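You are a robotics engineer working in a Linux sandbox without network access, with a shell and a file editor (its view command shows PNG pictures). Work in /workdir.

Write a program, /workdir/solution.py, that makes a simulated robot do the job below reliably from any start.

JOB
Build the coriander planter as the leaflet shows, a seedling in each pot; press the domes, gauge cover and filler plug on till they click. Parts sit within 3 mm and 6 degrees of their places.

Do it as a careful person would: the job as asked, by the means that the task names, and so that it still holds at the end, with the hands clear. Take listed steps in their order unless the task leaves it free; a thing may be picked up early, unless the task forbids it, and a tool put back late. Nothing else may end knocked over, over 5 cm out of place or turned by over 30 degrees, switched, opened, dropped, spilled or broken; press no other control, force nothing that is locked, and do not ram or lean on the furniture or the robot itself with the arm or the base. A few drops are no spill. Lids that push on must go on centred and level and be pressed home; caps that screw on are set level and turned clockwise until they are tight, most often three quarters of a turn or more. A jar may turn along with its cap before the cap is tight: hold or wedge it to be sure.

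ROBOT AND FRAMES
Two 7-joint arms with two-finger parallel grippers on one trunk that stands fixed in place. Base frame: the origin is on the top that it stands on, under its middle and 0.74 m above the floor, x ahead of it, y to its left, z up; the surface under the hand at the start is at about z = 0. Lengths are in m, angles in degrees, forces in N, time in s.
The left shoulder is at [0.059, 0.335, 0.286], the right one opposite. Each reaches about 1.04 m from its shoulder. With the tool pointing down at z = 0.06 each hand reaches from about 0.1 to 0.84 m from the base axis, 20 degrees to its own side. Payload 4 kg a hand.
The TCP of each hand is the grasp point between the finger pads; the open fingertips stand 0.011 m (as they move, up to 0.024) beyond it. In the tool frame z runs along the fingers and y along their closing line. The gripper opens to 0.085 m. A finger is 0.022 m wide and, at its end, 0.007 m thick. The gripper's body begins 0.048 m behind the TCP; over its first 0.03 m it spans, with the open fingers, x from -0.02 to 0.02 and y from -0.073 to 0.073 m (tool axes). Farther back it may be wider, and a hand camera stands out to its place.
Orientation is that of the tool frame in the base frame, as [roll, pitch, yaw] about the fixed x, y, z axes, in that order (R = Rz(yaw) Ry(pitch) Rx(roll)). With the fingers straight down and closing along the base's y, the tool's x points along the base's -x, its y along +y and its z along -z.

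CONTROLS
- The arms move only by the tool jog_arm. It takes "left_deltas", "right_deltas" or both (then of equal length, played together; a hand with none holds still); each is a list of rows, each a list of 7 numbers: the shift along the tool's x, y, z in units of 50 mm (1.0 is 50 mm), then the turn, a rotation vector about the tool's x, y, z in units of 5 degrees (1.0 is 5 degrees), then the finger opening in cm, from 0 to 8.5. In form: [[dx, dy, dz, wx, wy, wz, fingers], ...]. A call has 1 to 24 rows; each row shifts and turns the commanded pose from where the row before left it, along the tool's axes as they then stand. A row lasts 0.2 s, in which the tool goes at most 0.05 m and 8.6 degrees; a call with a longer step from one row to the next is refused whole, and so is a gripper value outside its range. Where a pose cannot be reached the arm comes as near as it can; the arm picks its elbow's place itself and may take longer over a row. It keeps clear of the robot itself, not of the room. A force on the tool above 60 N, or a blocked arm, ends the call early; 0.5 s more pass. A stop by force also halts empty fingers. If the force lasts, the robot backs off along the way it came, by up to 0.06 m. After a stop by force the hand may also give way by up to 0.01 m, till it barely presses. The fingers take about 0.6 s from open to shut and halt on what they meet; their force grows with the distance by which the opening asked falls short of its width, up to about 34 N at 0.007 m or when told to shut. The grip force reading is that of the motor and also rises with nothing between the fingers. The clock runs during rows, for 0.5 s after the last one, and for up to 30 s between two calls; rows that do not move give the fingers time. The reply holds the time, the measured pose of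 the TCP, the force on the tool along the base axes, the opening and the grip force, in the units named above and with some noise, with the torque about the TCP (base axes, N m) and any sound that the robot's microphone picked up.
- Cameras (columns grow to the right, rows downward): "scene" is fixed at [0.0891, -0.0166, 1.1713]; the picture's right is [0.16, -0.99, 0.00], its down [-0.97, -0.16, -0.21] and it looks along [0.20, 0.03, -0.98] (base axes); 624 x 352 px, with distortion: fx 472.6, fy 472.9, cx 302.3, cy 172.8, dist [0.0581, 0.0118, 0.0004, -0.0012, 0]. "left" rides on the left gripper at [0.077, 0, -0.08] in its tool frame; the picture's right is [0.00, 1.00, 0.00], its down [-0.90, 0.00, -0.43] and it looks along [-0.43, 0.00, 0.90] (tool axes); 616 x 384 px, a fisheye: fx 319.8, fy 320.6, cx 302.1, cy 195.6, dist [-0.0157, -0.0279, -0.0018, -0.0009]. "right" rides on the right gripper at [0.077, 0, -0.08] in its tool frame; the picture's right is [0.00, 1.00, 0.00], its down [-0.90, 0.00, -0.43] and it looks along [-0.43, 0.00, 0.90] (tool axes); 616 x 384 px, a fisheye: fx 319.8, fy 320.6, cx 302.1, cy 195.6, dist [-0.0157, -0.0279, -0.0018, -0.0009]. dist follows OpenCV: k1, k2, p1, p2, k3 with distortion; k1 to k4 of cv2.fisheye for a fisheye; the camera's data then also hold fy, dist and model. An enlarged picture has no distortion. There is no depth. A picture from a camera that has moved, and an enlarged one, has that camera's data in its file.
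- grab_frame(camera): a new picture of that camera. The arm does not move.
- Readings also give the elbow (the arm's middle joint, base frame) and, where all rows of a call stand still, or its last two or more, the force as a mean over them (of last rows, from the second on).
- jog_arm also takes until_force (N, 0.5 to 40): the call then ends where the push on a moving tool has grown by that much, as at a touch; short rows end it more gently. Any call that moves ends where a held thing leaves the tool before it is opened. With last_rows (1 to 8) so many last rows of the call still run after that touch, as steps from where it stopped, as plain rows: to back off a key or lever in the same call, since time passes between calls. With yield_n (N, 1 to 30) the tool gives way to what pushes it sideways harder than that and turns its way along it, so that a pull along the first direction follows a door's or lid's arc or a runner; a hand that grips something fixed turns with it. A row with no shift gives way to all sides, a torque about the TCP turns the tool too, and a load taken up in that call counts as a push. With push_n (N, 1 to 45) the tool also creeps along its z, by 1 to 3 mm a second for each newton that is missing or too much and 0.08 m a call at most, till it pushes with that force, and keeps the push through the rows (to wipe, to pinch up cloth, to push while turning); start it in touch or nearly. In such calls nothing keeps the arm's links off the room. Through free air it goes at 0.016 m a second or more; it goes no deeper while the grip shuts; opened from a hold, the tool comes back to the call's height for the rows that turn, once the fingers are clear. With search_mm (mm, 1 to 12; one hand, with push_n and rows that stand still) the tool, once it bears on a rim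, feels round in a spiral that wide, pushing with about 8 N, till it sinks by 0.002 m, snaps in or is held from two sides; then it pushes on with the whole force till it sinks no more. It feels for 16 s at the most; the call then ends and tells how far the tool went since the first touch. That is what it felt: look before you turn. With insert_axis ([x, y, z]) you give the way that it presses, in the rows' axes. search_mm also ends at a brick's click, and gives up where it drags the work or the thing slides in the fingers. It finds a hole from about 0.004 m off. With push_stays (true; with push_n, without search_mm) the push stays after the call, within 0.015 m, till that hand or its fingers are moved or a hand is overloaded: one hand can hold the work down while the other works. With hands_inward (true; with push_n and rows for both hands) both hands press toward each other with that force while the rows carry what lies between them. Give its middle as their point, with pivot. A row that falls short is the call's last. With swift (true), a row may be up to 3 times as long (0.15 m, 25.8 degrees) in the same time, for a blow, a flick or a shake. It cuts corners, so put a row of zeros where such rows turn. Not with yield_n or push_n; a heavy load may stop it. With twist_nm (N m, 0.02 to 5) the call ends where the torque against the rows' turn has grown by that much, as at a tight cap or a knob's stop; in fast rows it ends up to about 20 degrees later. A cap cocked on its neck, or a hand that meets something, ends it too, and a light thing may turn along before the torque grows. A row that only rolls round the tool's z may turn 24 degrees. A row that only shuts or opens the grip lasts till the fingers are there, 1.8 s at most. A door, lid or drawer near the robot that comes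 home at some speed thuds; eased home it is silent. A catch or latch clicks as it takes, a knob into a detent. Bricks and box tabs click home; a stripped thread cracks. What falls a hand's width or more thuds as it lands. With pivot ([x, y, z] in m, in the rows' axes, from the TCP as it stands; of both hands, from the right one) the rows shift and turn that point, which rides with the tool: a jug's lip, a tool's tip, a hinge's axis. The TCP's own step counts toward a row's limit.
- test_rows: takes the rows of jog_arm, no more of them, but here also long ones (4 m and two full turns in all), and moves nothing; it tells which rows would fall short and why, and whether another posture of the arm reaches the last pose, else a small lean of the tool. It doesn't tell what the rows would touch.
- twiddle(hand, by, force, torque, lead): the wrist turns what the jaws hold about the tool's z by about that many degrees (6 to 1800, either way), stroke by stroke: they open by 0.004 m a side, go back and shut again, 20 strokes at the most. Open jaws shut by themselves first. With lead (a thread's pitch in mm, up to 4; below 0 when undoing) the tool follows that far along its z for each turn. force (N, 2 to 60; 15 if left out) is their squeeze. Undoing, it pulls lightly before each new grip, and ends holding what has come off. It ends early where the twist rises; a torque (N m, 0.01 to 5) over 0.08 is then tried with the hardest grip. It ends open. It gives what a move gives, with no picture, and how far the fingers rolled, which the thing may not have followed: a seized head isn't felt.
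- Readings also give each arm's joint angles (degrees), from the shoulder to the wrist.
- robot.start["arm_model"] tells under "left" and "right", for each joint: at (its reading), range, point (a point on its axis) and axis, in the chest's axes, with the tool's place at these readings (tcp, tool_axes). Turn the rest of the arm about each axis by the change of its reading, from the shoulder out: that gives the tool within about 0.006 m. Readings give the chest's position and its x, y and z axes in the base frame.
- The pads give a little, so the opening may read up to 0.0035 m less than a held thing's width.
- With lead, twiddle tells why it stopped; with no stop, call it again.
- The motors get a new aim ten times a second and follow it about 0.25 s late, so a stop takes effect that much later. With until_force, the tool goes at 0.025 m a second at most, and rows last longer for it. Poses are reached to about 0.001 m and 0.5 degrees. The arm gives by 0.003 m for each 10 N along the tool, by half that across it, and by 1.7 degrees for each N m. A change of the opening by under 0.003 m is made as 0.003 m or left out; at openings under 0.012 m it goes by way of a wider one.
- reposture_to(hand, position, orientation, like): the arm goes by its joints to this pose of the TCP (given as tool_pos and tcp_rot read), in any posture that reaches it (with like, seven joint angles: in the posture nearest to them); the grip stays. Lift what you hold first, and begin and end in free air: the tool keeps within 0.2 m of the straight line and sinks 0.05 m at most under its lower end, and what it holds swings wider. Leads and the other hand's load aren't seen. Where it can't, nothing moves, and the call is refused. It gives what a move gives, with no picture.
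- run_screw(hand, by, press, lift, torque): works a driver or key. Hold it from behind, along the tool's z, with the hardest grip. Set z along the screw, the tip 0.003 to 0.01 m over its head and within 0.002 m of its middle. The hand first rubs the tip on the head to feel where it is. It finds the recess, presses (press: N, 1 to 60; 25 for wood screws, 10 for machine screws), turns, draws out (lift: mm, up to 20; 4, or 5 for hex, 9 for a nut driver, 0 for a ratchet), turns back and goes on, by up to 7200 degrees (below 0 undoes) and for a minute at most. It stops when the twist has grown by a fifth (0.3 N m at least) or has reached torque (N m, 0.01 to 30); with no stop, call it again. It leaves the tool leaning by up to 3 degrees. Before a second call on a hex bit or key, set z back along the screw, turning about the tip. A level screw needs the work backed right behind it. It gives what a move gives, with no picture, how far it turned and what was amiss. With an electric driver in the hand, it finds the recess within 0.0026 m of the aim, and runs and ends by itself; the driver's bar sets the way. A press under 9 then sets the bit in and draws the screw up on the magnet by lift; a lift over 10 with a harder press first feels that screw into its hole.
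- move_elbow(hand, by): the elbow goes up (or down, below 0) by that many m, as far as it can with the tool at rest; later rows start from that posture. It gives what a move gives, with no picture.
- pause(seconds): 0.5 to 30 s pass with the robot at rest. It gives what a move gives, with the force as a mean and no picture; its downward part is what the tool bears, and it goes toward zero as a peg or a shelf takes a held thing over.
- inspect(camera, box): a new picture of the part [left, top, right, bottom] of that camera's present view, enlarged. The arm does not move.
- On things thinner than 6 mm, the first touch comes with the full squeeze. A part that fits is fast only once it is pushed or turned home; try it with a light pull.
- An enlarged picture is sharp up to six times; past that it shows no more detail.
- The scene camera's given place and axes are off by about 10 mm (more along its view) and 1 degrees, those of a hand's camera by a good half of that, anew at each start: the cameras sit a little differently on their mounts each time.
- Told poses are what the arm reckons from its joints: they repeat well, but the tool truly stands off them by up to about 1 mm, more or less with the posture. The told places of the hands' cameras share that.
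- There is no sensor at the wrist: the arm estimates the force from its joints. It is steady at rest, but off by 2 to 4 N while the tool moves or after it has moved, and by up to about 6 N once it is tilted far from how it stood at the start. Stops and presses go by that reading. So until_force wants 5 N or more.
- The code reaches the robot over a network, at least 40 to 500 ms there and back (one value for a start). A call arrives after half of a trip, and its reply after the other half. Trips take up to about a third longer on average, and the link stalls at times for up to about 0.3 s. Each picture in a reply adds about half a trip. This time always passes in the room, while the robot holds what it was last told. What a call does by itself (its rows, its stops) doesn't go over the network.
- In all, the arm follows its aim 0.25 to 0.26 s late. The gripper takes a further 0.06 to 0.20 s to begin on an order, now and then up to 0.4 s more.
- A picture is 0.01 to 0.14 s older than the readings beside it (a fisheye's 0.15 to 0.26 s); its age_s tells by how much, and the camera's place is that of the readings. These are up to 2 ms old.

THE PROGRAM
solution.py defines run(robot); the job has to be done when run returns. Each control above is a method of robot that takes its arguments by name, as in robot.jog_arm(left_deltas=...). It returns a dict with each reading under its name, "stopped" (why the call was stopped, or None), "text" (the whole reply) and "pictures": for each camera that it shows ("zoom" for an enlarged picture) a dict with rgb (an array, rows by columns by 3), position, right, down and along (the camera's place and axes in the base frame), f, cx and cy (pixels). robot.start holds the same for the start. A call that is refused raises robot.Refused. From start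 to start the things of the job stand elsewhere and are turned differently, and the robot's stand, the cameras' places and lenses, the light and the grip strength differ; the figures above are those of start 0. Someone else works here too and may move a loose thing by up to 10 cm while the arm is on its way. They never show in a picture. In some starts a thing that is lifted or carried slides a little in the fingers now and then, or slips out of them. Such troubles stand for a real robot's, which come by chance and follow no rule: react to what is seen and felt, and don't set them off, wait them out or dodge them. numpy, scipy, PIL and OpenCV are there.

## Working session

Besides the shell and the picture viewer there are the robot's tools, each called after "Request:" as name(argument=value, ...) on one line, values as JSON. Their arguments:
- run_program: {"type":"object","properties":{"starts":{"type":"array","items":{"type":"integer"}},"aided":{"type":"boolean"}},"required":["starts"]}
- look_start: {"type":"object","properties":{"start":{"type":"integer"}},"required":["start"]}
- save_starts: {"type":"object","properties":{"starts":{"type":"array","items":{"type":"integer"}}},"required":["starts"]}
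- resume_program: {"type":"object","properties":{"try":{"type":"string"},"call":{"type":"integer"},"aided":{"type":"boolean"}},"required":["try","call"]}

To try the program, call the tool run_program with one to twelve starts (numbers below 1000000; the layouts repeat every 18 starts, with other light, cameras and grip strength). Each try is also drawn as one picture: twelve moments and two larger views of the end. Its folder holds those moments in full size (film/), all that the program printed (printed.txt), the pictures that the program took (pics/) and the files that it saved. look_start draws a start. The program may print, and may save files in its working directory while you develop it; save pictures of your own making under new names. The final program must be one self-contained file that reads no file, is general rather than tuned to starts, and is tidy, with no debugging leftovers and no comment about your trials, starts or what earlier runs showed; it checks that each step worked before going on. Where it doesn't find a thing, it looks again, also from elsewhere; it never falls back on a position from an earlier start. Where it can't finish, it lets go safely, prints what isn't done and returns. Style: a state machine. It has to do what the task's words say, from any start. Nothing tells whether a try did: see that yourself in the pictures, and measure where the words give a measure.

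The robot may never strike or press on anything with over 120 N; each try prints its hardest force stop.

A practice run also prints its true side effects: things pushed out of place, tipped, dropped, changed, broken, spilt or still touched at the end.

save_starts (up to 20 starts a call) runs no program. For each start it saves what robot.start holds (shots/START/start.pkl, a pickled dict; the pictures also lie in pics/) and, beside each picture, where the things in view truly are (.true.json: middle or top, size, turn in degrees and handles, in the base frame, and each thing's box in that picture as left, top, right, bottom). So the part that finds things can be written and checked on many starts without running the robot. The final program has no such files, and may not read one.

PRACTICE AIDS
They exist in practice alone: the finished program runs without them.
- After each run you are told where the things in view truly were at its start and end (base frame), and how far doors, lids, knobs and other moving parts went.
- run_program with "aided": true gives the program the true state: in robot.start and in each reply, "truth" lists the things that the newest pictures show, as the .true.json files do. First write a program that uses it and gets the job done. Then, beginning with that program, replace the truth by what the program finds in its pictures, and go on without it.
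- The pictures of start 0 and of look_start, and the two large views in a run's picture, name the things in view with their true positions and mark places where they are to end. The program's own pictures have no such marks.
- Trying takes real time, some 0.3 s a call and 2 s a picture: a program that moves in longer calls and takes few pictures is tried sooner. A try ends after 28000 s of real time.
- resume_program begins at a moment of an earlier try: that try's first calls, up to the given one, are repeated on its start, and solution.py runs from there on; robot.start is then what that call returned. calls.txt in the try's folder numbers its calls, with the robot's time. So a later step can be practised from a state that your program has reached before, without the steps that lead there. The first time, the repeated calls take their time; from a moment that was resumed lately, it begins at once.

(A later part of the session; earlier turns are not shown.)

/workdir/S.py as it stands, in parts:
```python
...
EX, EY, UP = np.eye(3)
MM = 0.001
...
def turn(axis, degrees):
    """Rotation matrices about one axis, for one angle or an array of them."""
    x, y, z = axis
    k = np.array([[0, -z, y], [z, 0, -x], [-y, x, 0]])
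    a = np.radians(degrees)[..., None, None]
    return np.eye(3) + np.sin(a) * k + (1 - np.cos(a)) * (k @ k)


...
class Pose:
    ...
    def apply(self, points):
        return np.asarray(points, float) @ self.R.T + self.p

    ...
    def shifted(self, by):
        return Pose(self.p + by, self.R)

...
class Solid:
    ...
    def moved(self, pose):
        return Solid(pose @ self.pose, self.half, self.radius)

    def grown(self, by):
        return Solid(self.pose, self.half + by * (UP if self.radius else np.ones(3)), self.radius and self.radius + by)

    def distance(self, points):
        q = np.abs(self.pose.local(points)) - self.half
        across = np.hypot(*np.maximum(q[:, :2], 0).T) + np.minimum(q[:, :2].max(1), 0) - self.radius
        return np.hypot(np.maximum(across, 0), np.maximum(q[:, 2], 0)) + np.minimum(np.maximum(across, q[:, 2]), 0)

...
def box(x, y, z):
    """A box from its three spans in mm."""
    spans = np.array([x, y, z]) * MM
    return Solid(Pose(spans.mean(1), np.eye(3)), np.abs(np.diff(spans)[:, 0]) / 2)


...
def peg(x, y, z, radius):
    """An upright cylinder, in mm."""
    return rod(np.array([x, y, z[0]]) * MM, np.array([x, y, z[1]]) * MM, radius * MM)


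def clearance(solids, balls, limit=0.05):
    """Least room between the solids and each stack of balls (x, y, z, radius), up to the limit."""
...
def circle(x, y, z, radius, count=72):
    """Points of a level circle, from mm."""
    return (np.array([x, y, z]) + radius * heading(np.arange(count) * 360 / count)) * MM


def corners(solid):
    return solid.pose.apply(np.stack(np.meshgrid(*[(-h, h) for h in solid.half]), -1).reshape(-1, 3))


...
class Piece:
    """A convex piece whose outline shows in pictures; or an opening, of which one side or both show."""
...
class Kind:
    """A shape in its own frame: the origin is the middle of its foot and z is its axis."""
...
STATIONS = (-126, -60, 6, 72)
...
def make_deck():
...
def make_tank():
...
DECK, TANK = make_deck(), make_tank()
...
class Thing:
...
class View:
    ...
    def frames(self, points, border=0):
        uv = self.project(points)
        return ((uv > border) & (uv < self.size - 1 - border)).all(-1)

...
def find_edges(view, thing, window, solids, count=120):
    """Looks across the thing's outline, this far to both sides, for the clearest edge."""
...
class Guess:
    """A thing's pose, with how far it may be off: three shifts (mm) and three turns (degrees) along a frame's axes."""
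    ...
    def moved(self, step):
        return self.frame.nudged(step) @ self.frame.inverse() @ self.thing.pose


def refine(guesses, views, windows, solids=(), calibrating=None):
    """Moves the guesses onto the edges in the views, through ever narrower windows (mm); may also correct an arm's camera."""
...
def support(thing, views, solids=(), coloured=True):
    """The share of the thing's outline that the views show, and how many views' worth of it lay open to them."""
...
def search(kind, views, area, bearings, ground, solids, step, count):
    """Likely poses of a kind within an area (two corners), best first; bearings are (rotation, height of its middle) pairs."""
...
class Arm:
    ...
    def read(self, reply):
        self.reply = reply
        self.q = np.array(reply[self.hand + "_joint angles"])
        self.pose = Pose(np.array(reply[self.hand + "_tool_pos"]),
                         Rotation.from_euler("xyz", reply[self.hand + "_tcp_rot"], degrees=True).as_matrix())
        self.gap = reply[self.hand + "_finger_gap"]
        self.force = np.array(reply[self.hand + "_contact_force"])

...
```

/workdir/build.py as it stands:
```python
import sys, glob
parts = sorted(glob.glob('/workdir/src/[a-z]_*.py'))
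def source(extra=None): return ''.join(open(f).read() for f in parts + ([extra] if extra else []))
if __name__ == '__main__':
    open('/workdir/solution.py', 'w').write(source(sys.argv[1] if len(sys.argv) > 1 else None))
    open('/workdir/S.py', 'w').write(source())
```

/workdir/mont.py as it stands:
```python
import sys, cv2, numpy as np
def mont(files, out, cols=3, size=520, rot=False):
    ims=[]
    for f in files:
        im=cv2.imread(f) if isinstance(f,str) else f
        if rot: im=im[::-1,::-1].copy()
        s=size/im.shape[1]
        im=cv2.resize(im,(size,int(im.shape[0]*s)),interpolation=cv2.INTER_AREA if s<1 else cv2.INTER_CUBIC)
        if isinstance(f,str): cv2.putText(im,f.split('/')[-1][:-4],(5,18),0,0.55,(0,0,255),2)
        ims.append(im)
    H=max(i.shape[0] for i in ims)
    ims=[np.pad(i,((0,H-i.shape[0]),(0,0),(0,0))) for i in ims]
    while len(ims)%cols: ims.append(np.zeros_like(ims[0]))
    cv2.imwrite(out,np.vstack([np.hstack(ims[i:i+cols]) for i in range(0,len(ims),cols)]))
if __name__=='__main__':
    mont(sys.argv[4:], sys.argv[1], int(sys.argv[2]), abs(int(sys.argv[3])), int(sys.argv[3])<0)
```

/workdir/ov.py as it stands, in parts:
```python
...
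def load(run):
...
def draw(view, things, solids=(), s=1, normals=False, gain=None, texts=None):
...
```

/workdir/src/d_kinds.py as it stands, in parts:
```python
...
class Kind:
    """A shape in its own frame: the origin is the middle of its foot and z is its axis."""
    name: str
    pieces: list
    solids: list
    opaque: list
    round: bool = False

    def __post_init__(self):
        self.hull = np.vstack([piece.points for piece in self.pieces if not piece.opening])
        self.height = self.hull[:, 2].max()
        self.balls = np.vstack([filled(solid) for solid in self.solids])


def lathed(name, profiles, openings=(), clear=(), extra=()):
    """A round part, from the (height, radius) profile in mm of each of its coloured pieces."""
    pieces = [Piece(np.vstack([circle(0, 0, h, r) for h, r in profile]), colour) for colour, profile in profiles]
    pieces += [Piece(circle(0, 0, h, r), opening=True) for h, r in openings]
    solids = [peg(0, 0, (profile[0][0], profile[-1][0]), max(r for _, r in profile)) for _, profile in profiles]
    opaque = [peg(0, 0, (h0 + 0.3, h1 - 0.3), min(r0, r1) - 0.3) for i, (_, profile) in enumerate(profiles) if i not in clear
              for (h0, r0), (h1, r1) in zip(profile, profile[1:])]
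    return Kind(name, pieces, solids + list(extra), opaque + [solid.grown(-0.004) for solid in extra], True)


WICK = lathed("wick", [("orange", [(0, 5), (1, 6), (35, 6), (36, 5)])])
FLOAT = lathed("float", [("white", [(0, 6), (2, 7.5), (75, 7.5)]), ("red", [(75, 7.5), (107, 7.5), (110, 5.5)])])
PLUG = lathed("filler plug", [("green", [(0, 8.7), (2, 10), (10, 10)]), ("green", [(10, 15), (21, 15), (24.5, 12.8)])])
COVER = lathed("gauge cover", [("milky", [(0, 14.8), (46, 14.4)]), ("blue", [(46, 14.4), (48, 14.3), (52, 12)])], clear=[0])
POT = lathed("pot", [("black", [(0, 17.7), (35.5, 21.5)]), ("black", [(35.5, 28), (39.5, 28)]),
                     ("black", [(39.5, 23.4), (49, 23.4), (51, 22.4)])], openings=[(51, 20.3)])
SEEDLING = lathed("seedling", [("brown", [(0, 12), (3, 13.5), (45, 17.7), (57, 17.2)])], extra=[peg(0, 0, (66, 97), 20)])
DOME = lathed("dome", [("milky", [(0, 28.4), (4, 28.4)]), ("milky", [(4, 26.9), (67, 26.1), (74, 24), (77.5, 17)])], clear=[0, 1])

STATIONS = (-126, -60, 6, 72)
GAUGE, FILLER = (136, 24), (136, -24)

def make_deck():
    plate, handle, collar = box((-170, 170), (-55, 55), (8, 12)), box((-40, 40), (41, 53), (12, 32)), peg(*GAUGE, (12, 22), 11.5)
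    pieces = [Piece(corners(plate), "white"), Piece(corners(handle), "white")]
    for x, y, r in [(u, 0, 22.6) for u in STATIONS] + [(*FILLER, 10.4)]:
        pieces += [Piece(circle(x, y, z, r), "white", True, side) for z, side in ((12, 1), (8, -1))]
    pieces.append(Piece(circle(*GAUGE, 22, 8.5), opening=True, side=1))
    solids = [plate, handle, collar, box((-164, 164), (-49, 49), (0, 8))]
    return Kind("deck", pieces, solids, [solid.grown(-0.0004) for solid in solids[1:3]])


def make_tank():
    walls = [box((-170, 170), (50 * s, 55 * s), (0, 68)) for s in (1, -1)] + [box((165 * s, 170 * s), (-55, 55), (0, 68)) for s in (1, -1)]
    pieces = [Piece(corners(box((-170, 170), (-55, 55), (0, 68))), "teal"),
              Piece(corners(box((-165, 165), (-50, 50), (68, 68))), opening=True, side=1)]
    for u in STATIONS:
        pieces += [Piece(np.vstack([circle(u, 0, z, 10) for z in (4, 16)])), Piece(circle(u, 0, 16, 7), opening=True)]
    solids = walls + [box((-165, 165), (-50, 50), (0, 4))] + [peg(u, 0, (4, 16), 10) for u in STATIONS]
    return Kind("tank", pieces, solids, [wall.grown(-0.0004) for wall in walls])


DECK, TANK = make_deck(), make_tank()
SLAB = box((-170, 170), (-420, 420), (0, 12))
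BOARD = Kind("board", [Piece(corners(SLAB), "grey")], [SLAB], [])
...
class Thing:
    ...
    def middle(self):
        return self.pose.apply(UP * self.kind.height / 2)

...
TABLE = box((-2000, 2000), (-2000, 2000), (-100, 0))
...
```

View /workdir/tmp/m.png

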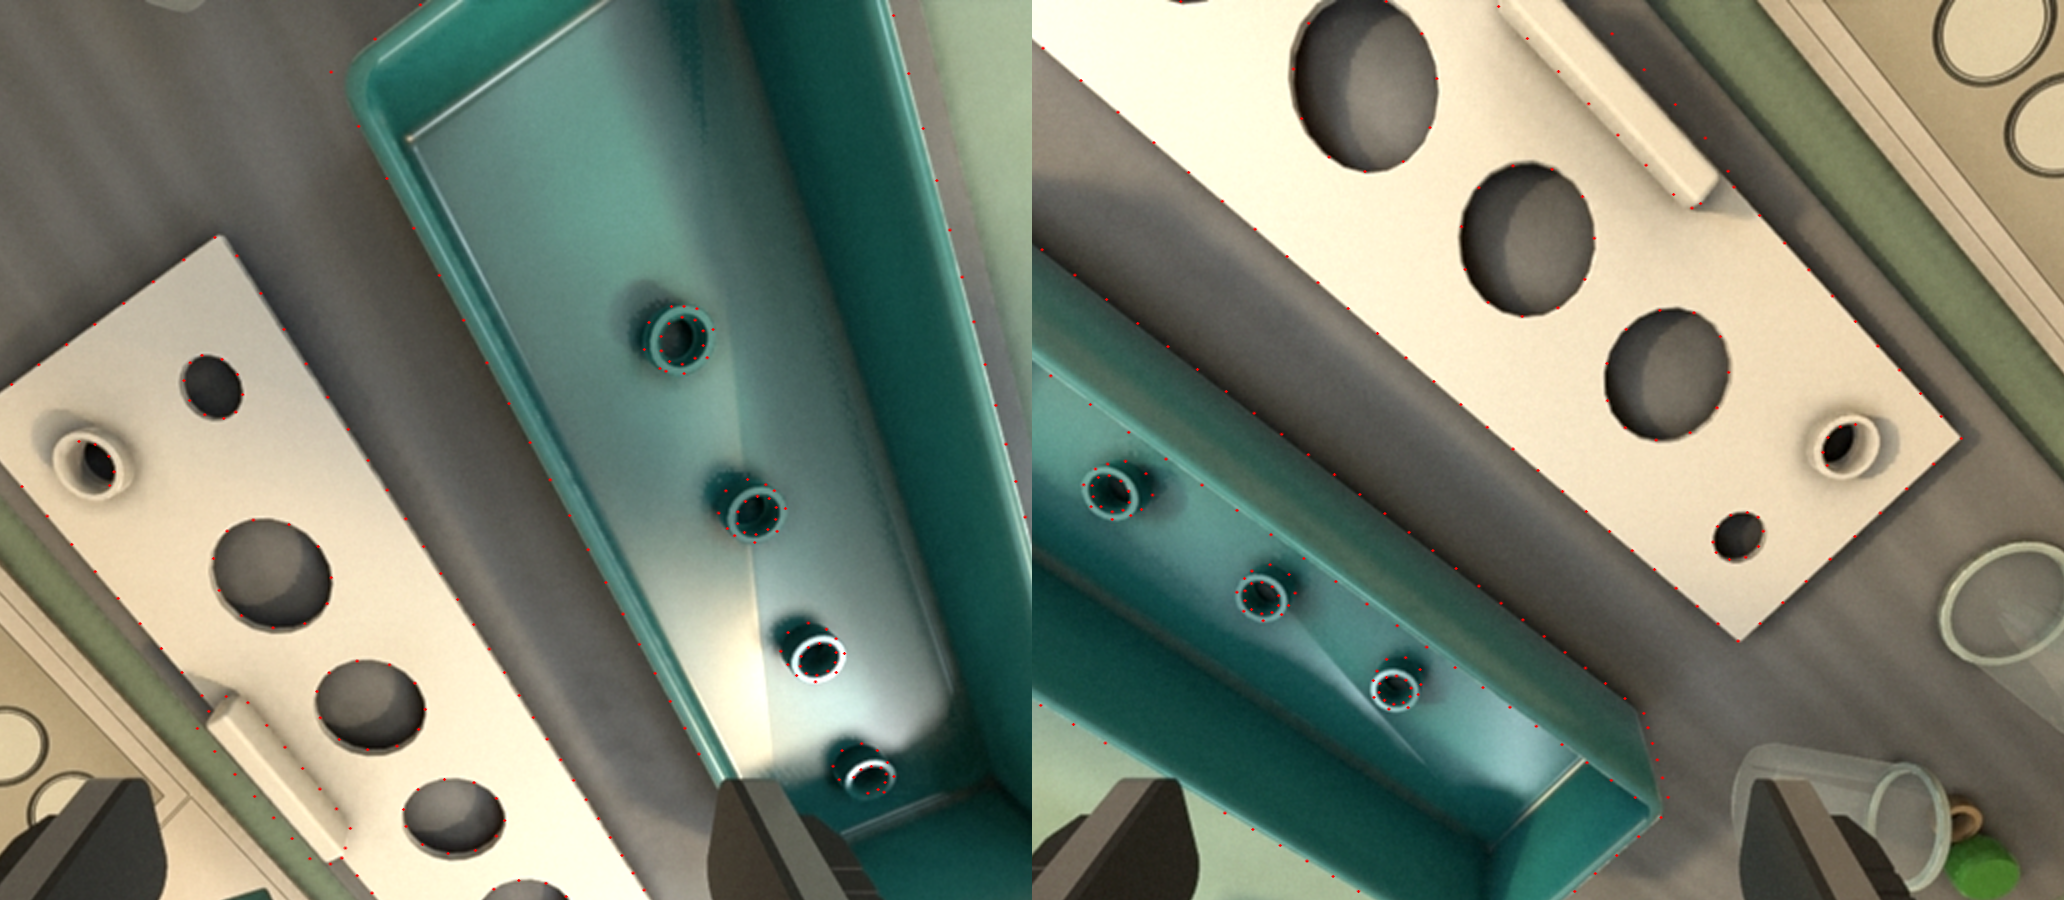

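```bash
cd /workdir && cat > dims.py <<'E'
from ov import *
def cost(kind, data, window=2, count=300):
    tot=0; n=0
    for view, pose, solids in data:
        e = find_edges(view, Thing(kind,pose), window*MM, solids, count)
        if e:
            w = np.minimum(e.strength/0.08,1); tot += (w*np.exp(-0.5*(e.offset/max(0.6,0.12*MM*e.scale))**2)).sum(); n += len(w)
    return tot/max(n,1)
def tune(make, P, names, data, steps=(0.5,0.2), refit=None):
    for st in steps:
        for k in names:
            xs = P[k]+st*np.arange(-4,5); cs = np.array([cost(make({**P,k:x}), data) for x in xs])
            c = np.convolve(np.pad(cs,1,'edge'),[.25,.5,.25],'valid'); i = c.argmax()
            d = 0 if i in (0,8) else 0.5*(c[i-1]-c[i+1])/(c[i-1]-2*c[i]+c[i+1])
            P[k] = round(float(xs[i]+d*st),2); 
            print(k, P[k], f'{cs.max():.3f}/{cs.min():.3f}', end='; ', flush=True)
        print()
        if refit: data = refit(make(P))
    return P
E
cat > t5.py <<'E'
from dims import *
import sys
def rounded(a,b,r,z): return np.vstack([circle(sx*(a-r),sy*(b-r),z,r,32) for sx in (1,-1) for sy in (1,-1)])
def tank(P):
    k = make_tank()
    pieces=[Piece(np.vstack([rounded(P['a'],P['b'],P['r'],0),rounded(P['a'],P['b'],P['r'],P['h']-P['bev']),rounded(P['a']-P['bev'],P['b']-P['bev'],P['r'],P['h'])]),'teal'),
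            Piece(rounded(P['ia'],P['ib'],4,P['ih']),opening=True,side=1)]
    for u in STATIONS: pieces += [Piece(circle(u+P['du'],0,P['sz'],P['ro'])), Piece(circle(u+P['du'],0,P['sz'],P['ri']),opening=True)]
    return Kind('tank',pieces,k.solids,k.opaque)
def deck(P):
    k = make_deck()
    plate, handle = box((-P['a'],P['a']),(-P['b'],P['b']),(P['z0'],12)), box((-P['ha'],P['ha']),(P['h0'],P['h1']),(12,P['hz']))
    pieces=[Piece(corners(plate),'white'),Piece(corners(handle),'white')]
    for x,y,r in [(u+P['du'],0,P['r']) for u in STATIONS]+[(P['fx'],P['fy'],P['fr'])]:
        pieces += [Piece(circle(x,y,z,r),'white',True,s) for z,s in ((12,1),(P['z0'],-1))]
    pieces += [Piece(circle(P['gx'],P['gy'],P['gz'],P['gi']),opening=True), Piece(circle(P['gx'],P['gy'],P['gz'],P['go']))]
    return Kind('deck',pieces,k.solids,[handle.grown(-0.0004)])
T=[];D=[]
for run in ('009_start17','009_start6','009_start7','009_start15','009_start8'):
    scene, arms, views, robot = load(run)
    cor, poses = pickle.load(open(f'tmp/{run}_cal.pkl','rb'))
    for h in arms:
        arms[h].correction = cor[h]
        own=[v for v in views if v.arm is arms[h]]
        tk, dk = Thing(TANK,Pose(*poses[h][1])), Thing(DECK,Pose(*poses[h][2]))
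        for v in own[4:7]+own[:1]:
            T.append((v,tk.pose,[])); D.append((v,dk.pose,tk.solids()))
if sys.argv[1]=='t': tune(tank, dict(a=170,b=55,r=8,h=68,bev=1.5,ia=165,ib=50,ih=68,sz=16,ro=10,ri=7,du=0), ['sz','ro','ri','du','a','b','h','bev','r','ia','ib','ih'], T)
else: tune(deck, dict(a=170,b=55,z0=8,ha=40,h0=42,h1=51,hz=31,du=0,r=22.6,fx=136,fy=-24,fr=10.4,gx=136,gy=24,gz=22,gi=8.5,go=11.5), ['a','b','z0','h0','h1','hz','ha','du','r','fx','fy','fr','gz','gi','go','gx','gy'], D)
E
export OMP_NUM_THREADS=1 OPENBLAS_NUM_THREADS=1; python3 t5.py t > tmp/a.txt & python3 t5.py d > tmp/b.txt; wait; cat tmp/a.txt tmp/b.txt
```

```text
sz 16.55 0.483/0.384; ro 8.0 0.536/0.409; ri 7.41 0.564/0.377; du -0.01 0.564/0.377; a 168.0 0.566/0.528; b 54.31 0.597/0.398; h 66.79 0.576/0.463; bev -0.5 0.581/0.571; r 6.0 0.582/0.581; ia 165.27 0.582/0.575; ib 50.16 0.581/0.488; ih 66.0 0.610/0.539; 
sz 17.03 0.625/0.536; ro 7.42 0.710/0.440; ri 7.45 0.710/0.565; du -0.02 0.711/0.556; a 167.67 0.711/0.711; b 54.3 0.731/0.567; h 66.7 0.711/0.596; bev -0.43 0.723/0.590; r 5.78 0.705/0.704; ia 165.5 0.704/0.703; ib 50.86 0.707/0.639; ih 65.2 0.707/0.707; 
a 169.95 0.681/0.606; b 54.97 0.682/0.405; z0 10.0 0.694/0.624; h0 40.6 0.716/0.692; h1 49.43 0.749/0.715; hz 31.08 0.748/0.735; ha 39.09 0.755/0.739; du -0.06 0.756/0.601; r 22.65 0.756/0.534; fx 136.17 0.758/0.734; fy -23.99 0.758/0.731; fr 10.2 0.758/0.719; gz 21.77 0.759/0.740; gi 8.65 0.759/0.726; go 9.5 0.766/0.750; gx 136.33 0.767/0.735; gy 24.11 0.767/0.740; 
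a 169.93 0.768/0.727; b 54.99 0.768/0.583; z0 10.36 0.768/0.767; h0 40.57 0.768/0.747; h1 49.57 0.769/0.746; hz 30.77 0.770/0.764; ha 39.19 0.770/0.764; du -0.06 0.770/0.703; r 22.66 0.770/0.645; fx 135.99 0.771/0.760; fy -23.98 0.771/0.757; fr 10.18 0.771/0.748; gz 21.78 0.771/0.767; gi 8.78 0.771/0.754; go 8.7 0.790/0.756; gx 136.19 0.790/0.765; gy 24.07 0.790/0.766; 
```

```bash
cd /workdir && python3 - <<'E'
p='/workdir/src/d_kinds.py'; s=open(p).read()
a=s.index("def make_deck():"); b=s.index("DECK, TANK = ")
s=s[:a]+'''def make_deck():
    plate, handle, collar = box((-170, 170), (-55, 55), (8, 12)), box((-40, 40), (40, 50), (12, 32)), peg(*GAUGE, (12, 22), 11.5)
    pieces = [Piece(corners(box((-170, 170), (-55, 55), (10.4, 12))), "white"), Piece(corners(handle.grown(-0.0006)), "white")]
    for x, y, r in [(u, 0, 22.65) for u in STATIONS] + [(*FILLER, 10.2)]:
        pieces += [Piece(circle(x, y, z, r), "white", True, side) for z, side in ((12, 1), (10.4, -1))]
    pieces.append(Piece(circle(*GAUGE, 21.8, 8.75), opening=True))
    return Kind("deck", pieces, [plate, handle, collar, box((-164, 164), (-49, 49), (0, 8))], [handle.grown(-0.001)])


def make_tank():
    def rim(x, y, z):
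        return np.vstack([circle(i * (x - 6), j * (y - 6), z, 6, 24) for i in (1, -1) for j in (1, -1)])

    walls = [box((-170, 170), (50 * s, 55 * s), (0, 68)) for s in (1, -1)] + [box((165 * s, 170 * s), (-55, 55), (0, 68)) for s in (1, -1)]
    pieces = [Piece(np.vstack([rim(169.3, 54.3, 0), rim(169.7, 54.7, 66.7)]), "teal"), Piece(rim(165.5, 50.6, 65.5), opening=True, side=1)]
    pieces += [Piece(circle(u, 0, 17, 7.4), opening=True) for u in STATIONS]
    solids = walls + [box((-165, 165), (-50, 50), (0, 4))] + [peg(u, 0, (4, 17), 10) for u in STATIONS]
    return Kind("tank", pieces, solids, [wall.grown(-0.0015).moved(Pose(-0.0015 * UP, np.eye(3))) for wall in walls])


'''+s[b:]
s=s.replace("    round: bool = False\n","    skin: np.ndarray = None\n")
s=s.replace("        self.hull = np.vstack([piece.points for piece in self.pieces if not piece.opening])\n        self.height = self.hull[:, 2].max()\n",
"        self.round = self.skin is not None\n        self.height = max(piece.points[:, 2].max() for piece in self.pieces)\n")
s=s.replace("    return Kind(name, pieces, solids + list(extra), opaque + [solid.grown(-0.004) for solid in extra], True)",
"""    skin = [circle(0, 0, h, r, 24) for _, profile in profiles for a, b in zip(profile, profile[1:])
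            for h, r in np.linspace(a, b, int(b[0] - a[0]) // 6 + 2)]
    return Kind(name, pieces, solids + list(extra), opaque + [solid.grown(-0.004) for solid in extra], np.vstack(skin))""")
s=s.replace("STATIONS = (","NEEDED = {WICK: 4, FLOAT: 1, PLUG: 1, COVER: 1, POT: 4, SEEDLING: 4, DOME: 4}\nSTATIONS = (")
s+='''
    def ground(self, points):
        """The height of what a part would rest on at each of the points."""
        z = np.zeros(points.shape[:-1])
        for thing, top in ((self.board, 0.012), (self.tank, 0.004), (self.deck, 0.012)):
            if thing is not None:
                local = thing.pose.local(points)
                inside = (np.abs(local[..., :2]) < thing.kind.pieces[0].points.max(0)[:2]).all(-1)
                z[inside] = thing.pose.p[2] + top
        return z
'''
open(p,'w').write(s)
E
cat > src/e_x_find.py <<'E'


# ---------------------------------------------------------------- finding things

@lru_cache(maxsize=None)
def lying(kind):
    """The angle of a lying part's axis from the vertical, and the height of its middle."""
    pitches = np.arange(65.0, 116)
    heights = -((kind.skin - UP * kind.height / 2) @ turn(EY, pitches)[:, 2].T).min(0)
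    return pitches[heights.argmin()], heights.min()


def bearings_of(kind):
    """The ways in which a part may rest."""
    pitch, height = lying(kind)
    ways = [(np.eye(3), kind.height / 2)] + [(turn(EY, 180), kind.height / 2)] * (kind not in (WICK, SEEDLING))
    return ways + [(turn(UP, a) @ turn(EY, pitch), height) for a in range(0, 180 if kind is WICK else 360, 15)]


def posed(kind, middle, R):
    return Thing(kind, Pose(middle - R[:, 2] * kind.height / 2, R))


def is_lying(thing):
    return abs(thing.pose.axis[2]) < 0.8


def resting(thing, ground):
    """The part set down on the ground under it, as a guess."""
    axis = thing.pose.axis
    level = turn(UP, np.degrees(np.arctan2(axis[1], axis[0])))
    if is_lying(thing):
        spread = (20, 20, 2, 0, 8, 30)
    else:
        thing, spread = posed(thing.kind, thing.middle, np.eye(3) if axis[2] > 0 else turn(EY, 180)), (20, 20, 0.7, 0.3, 0.3, 0)
    skin = thing.pose.apply(thing.kind.skin)
    under = ground(skin if is_lying(thing) else thing.middle[None])
    thing = Thing(thing.kind, thing.pose.shifted(-UP * (skin[:, 2] - under).min()))
    return Guess(thing, Pose(thing.middle, level), spread)


def fit_resting(thing, views, ground, solids, windows=((8, 5), (3, 2, 1.5))):
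    """The part fitted to the views, and how well they bear it out."""
    views = [view for view in views if view.frames(thing.middle, -20)]
    solids = near(solids, thing.middle, 0.15)
    for window in windows:
        thing, = refine([resting(thing, ground)], views, window, solids)
    share, amount = support(thing, views, solids)
    return share * min(1.0, 0.4 + amount), thing


def near(solids, point, distance):
    return [solid for solid in solids if solid.distance(point[None])[0] < distance]


def overlap(thing, solids):
    """Whether the part would reach into any of the solids."""
    skin = thing.pose.apply(thing.kind.skin)
    return clearance(solids, np.c_[skin, np.zeros(len(skin))]) < -0.005


def find_parts(wanted, views, area, scene):
    """Loose parts that the views show in the area, beside those known; wanted tells how many of each kind at most."""
    solids, found = scene.solids(), []
    above = [solid for solid in solids if solid is not TABLE]
    for kind, count in wanted.items():
        for _, guess in search(kind, views, area, bearings_of(kind), scene.ground, above, 0.005, count + 4) if count else []:
            x, y, _ = guess.pose.axis
            turned = posed(kind, guess.middle, turn(UP, 180) @ guess.pose.R if is_lying(guess) else turn(EY, 180) @ guess.pose.R)
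            found += [fit_resting(one, views, scene.ground, above) for one in ([guess] if kind in (WICK, SEEDLING) else [guess, turned])]
    chosen = []
    for share, thing in sorted(found, key=lambda pair: -pair[0]):
        room = sum(other.kind is thing.kind for other in chosen) < wanted[thing.kind]
        thing.share = share
        if share > SEEN and room and not overlap(thing, solids):
            chosen.append(thing)
            solids = solids + thing.solids()
    return chosen, found
SEEN = 0.4
E
cat > t6.py <<'E'
from ov import *
import sys, os
def truth(layout):
    t=[]
    for f in glob.glob(f'shots/{layout}/pics/*.true.json'):
        d=json.load(open(f))
        for o in (d if isinstance(d,list) else d.get('things',d)): t.append(o)
    return t
NAME={'clay wick':WICK,'coriander seedling':SEEDLING,'gauge float':FLOAT,'plant dome':DOME,'plant pot':POT}
def setup(run):
    scene, arms, views, robot = load(run)
    cor, poses = pickle.load(open(f'tmp/{run}_cal.pkl','rb'))
    for h in arms: arms[h].correction = cor[h]
    b,t,d = [Thing(k,Pose((l[0]+r[0])/2,l[1])) for k,l,r in zip((BOARD,TANK,DECK),poses['left'],poses['right'])]
    t.pose = Pose(b.pose.p+(-0.07,0,0.012), turn(UP,-90))
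    scene.board, scene.tank, scene.deck = b,t,d
    return scene, arms, views
if __name__=='__main__':
  for run in sys.argv[1:]:
    scene, arms, views = setup(run)
    if len(views)>8: views = views[:4]+views[7:11]
    c = scene.board.pose.p; t=time.time()
    chosen, found = find_parts(NEEDED, views, ((-0.06,c[1]-0.59),(c[0]+0.37,c[1]+0.58)), scene)
    T = truth(int(run.split('start')[1])%18)
    print(run, f'{time.time()-t:.0f}s', len(chosen))
    for k in NEEDED:
        txt=[]
        for th in chosen:
            if th.kind is k:
                ds=[np.linalg.norm((np.array(o['centre'])-(th.middle+(0.019*th.pose.axis if k is SEEDLING else 0)))) for o in T if NAME.get(o['name']) is k]
                txt.append(f"{th.share:.2f}{'L' if is_lying(th) else 'U' if th.pose.axis[2]>0 else 'I'}"+(f"/{min(ds)*1000:.0f}" if ds and min(ds)<0.02 else '/?'))
        rest=[s for s,th in found if th.kind is k and not any(np.linalg.norm(th.middle-o.middle)<0.02 and o.kind is k for o in chosen)]
        print('   ',k.name, ' '.join(txt), ' next %.2f'%max(rest+[0]), 'MISSING' if len(txt)<NEEDED[k] else '')
    pickle.dump([(t.kind.name,t.pose.p,t.pose.R,t.share) for t in chosen], open(f'tmp/{run}_parts.pkl','wb'))
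    mont([draw(v,chosen,scene.solids()[1:],texts=[f'{t.share:.2f}' for t in chosen]) for v in views],f'tmp/{run}.png',4,500)
E
python3 build.py; export OMP_NUM_THREADS=1 OPENBLAS_NUM_THREADS=1; python3 t6.py 008_start1 > tmp/a.txt & python3 t6.py 008_start2 > tmp/b.txt; wait; cat tmp/a.txt tmp/b.txt
```

```text
008_start1 67s 17
    wick 0.75U/5 0.72U/1 0.64U/1 0.50U/1  next 0.41 
    float   next 0.40 MISSING
    filler plug 0.68L/?  next 0.44 
    gauge cover 0.55U/?  next 0.55 
    pot 0.67U/1 0.59U/3 0.55U/3  next 0.31 MISSING
    seedling 0.90U/3 0.85L/4 0.82U/1 0.78U/2  next 0.36 
    dome 0.73U/? 0.55L/3 0.51I/? 0.43L/4  next 0.46 
008_start2 64s 16
    wick 0.96U/1 0.93U/1 0.93U/1 0.90U/1  next 0.33 
    float   next 0.71 MISSING
    filler plug 0.61L/?  next 0.00 
    gauge cover 0.79L/?  next 0.34 
    pot 0.61U/2 0.59U/3  next 0.39 MISSING
    seedling 0.95U/1 0.89U/3 0.85U/1 0.80U/2  next 0.45 
    dome 0.80L/? 0.74L/1 0.71L/? 0.41L/?  next 0.45 
```

View /workdir/tmp/008_start1.png

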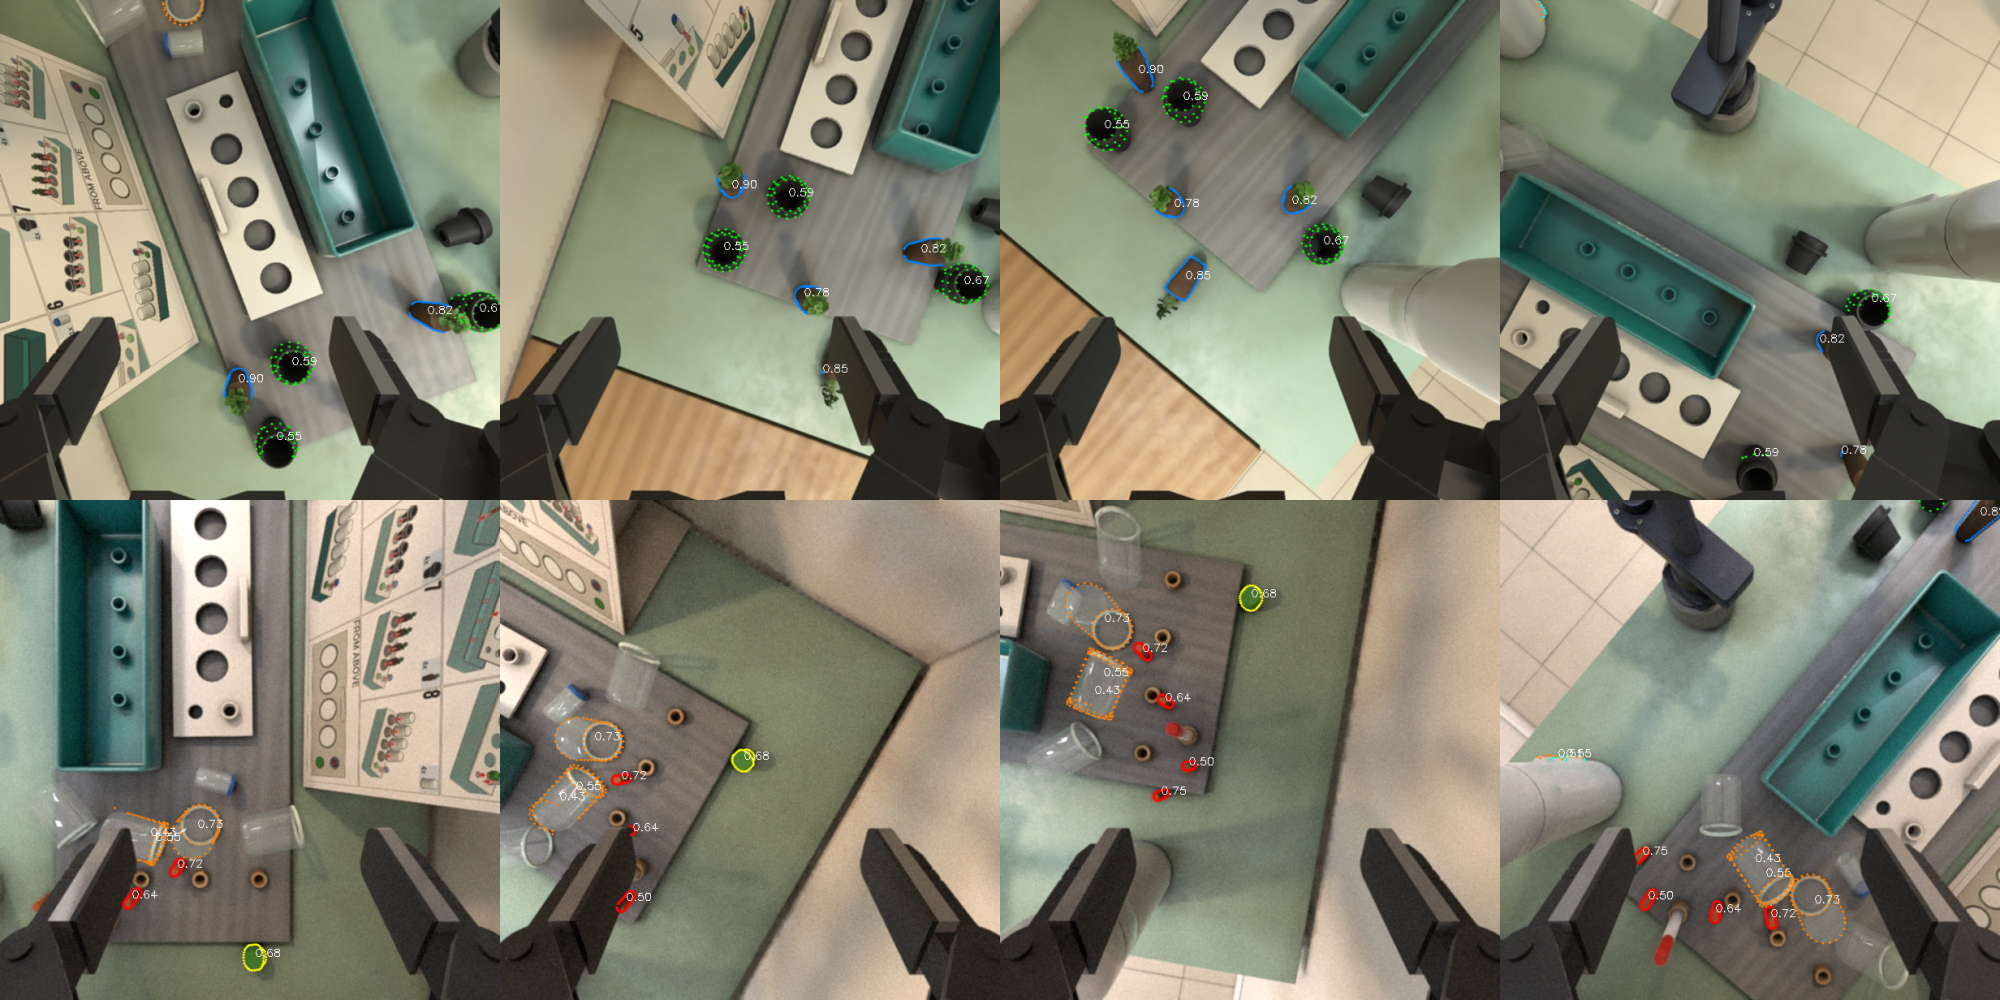

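```bash
cd /workdir && cat > t7.py <<'E'
from t6 import *
print({k.name: lying(k) for k in NEEDED})
ims=[]
for run,idx in (('008_start1',6),('008_start2',5),('008_start2',6),('009_start9',10),('009_start16',8),('009_start6',10)):
    scene, arms, views = setup(run); v=views[idx]
    ims.append(draw(v,[]))
    for w in ((0,0,5),(2,-6,8)):
        c=np.log(v.image)@np.float32(w); c=c-cv2.medianBlur(np.uint8(np.clip((c-np.median(c))*30+128,0,255)),151)/30
        c=cv2.GaussianBlur(c,(0,0),1)
        ims.append(cv2.cvtColor(np.uint8(np.clip((c-np.median(c))*60+100,0,255)),cv2.COLOR_GRAY2BGR))
mont(ims,'tmp/m.png',6,330)
E
python3 t7.py
```

```text
{'wick': (np.float64(90.0), np.float64(0.006000000000000002)), 'float': (np.float64(90.0), np.float64(0.007500000000000006)), 'filler plug': (np.float64(65.0), np.float64(0.014545507894466323)), 'gauge cover': (np.float64(91.0), np.float64(0.014746854938997704)), 'pot': (np.float64(74.0), np.float64(0.02415895392810294)), 'seedling': (np.float64(84.0), np.float64(0.01609152140079685)), 'dome': (np.float64(92.0), np.float64(0.02716994197693041))}
```

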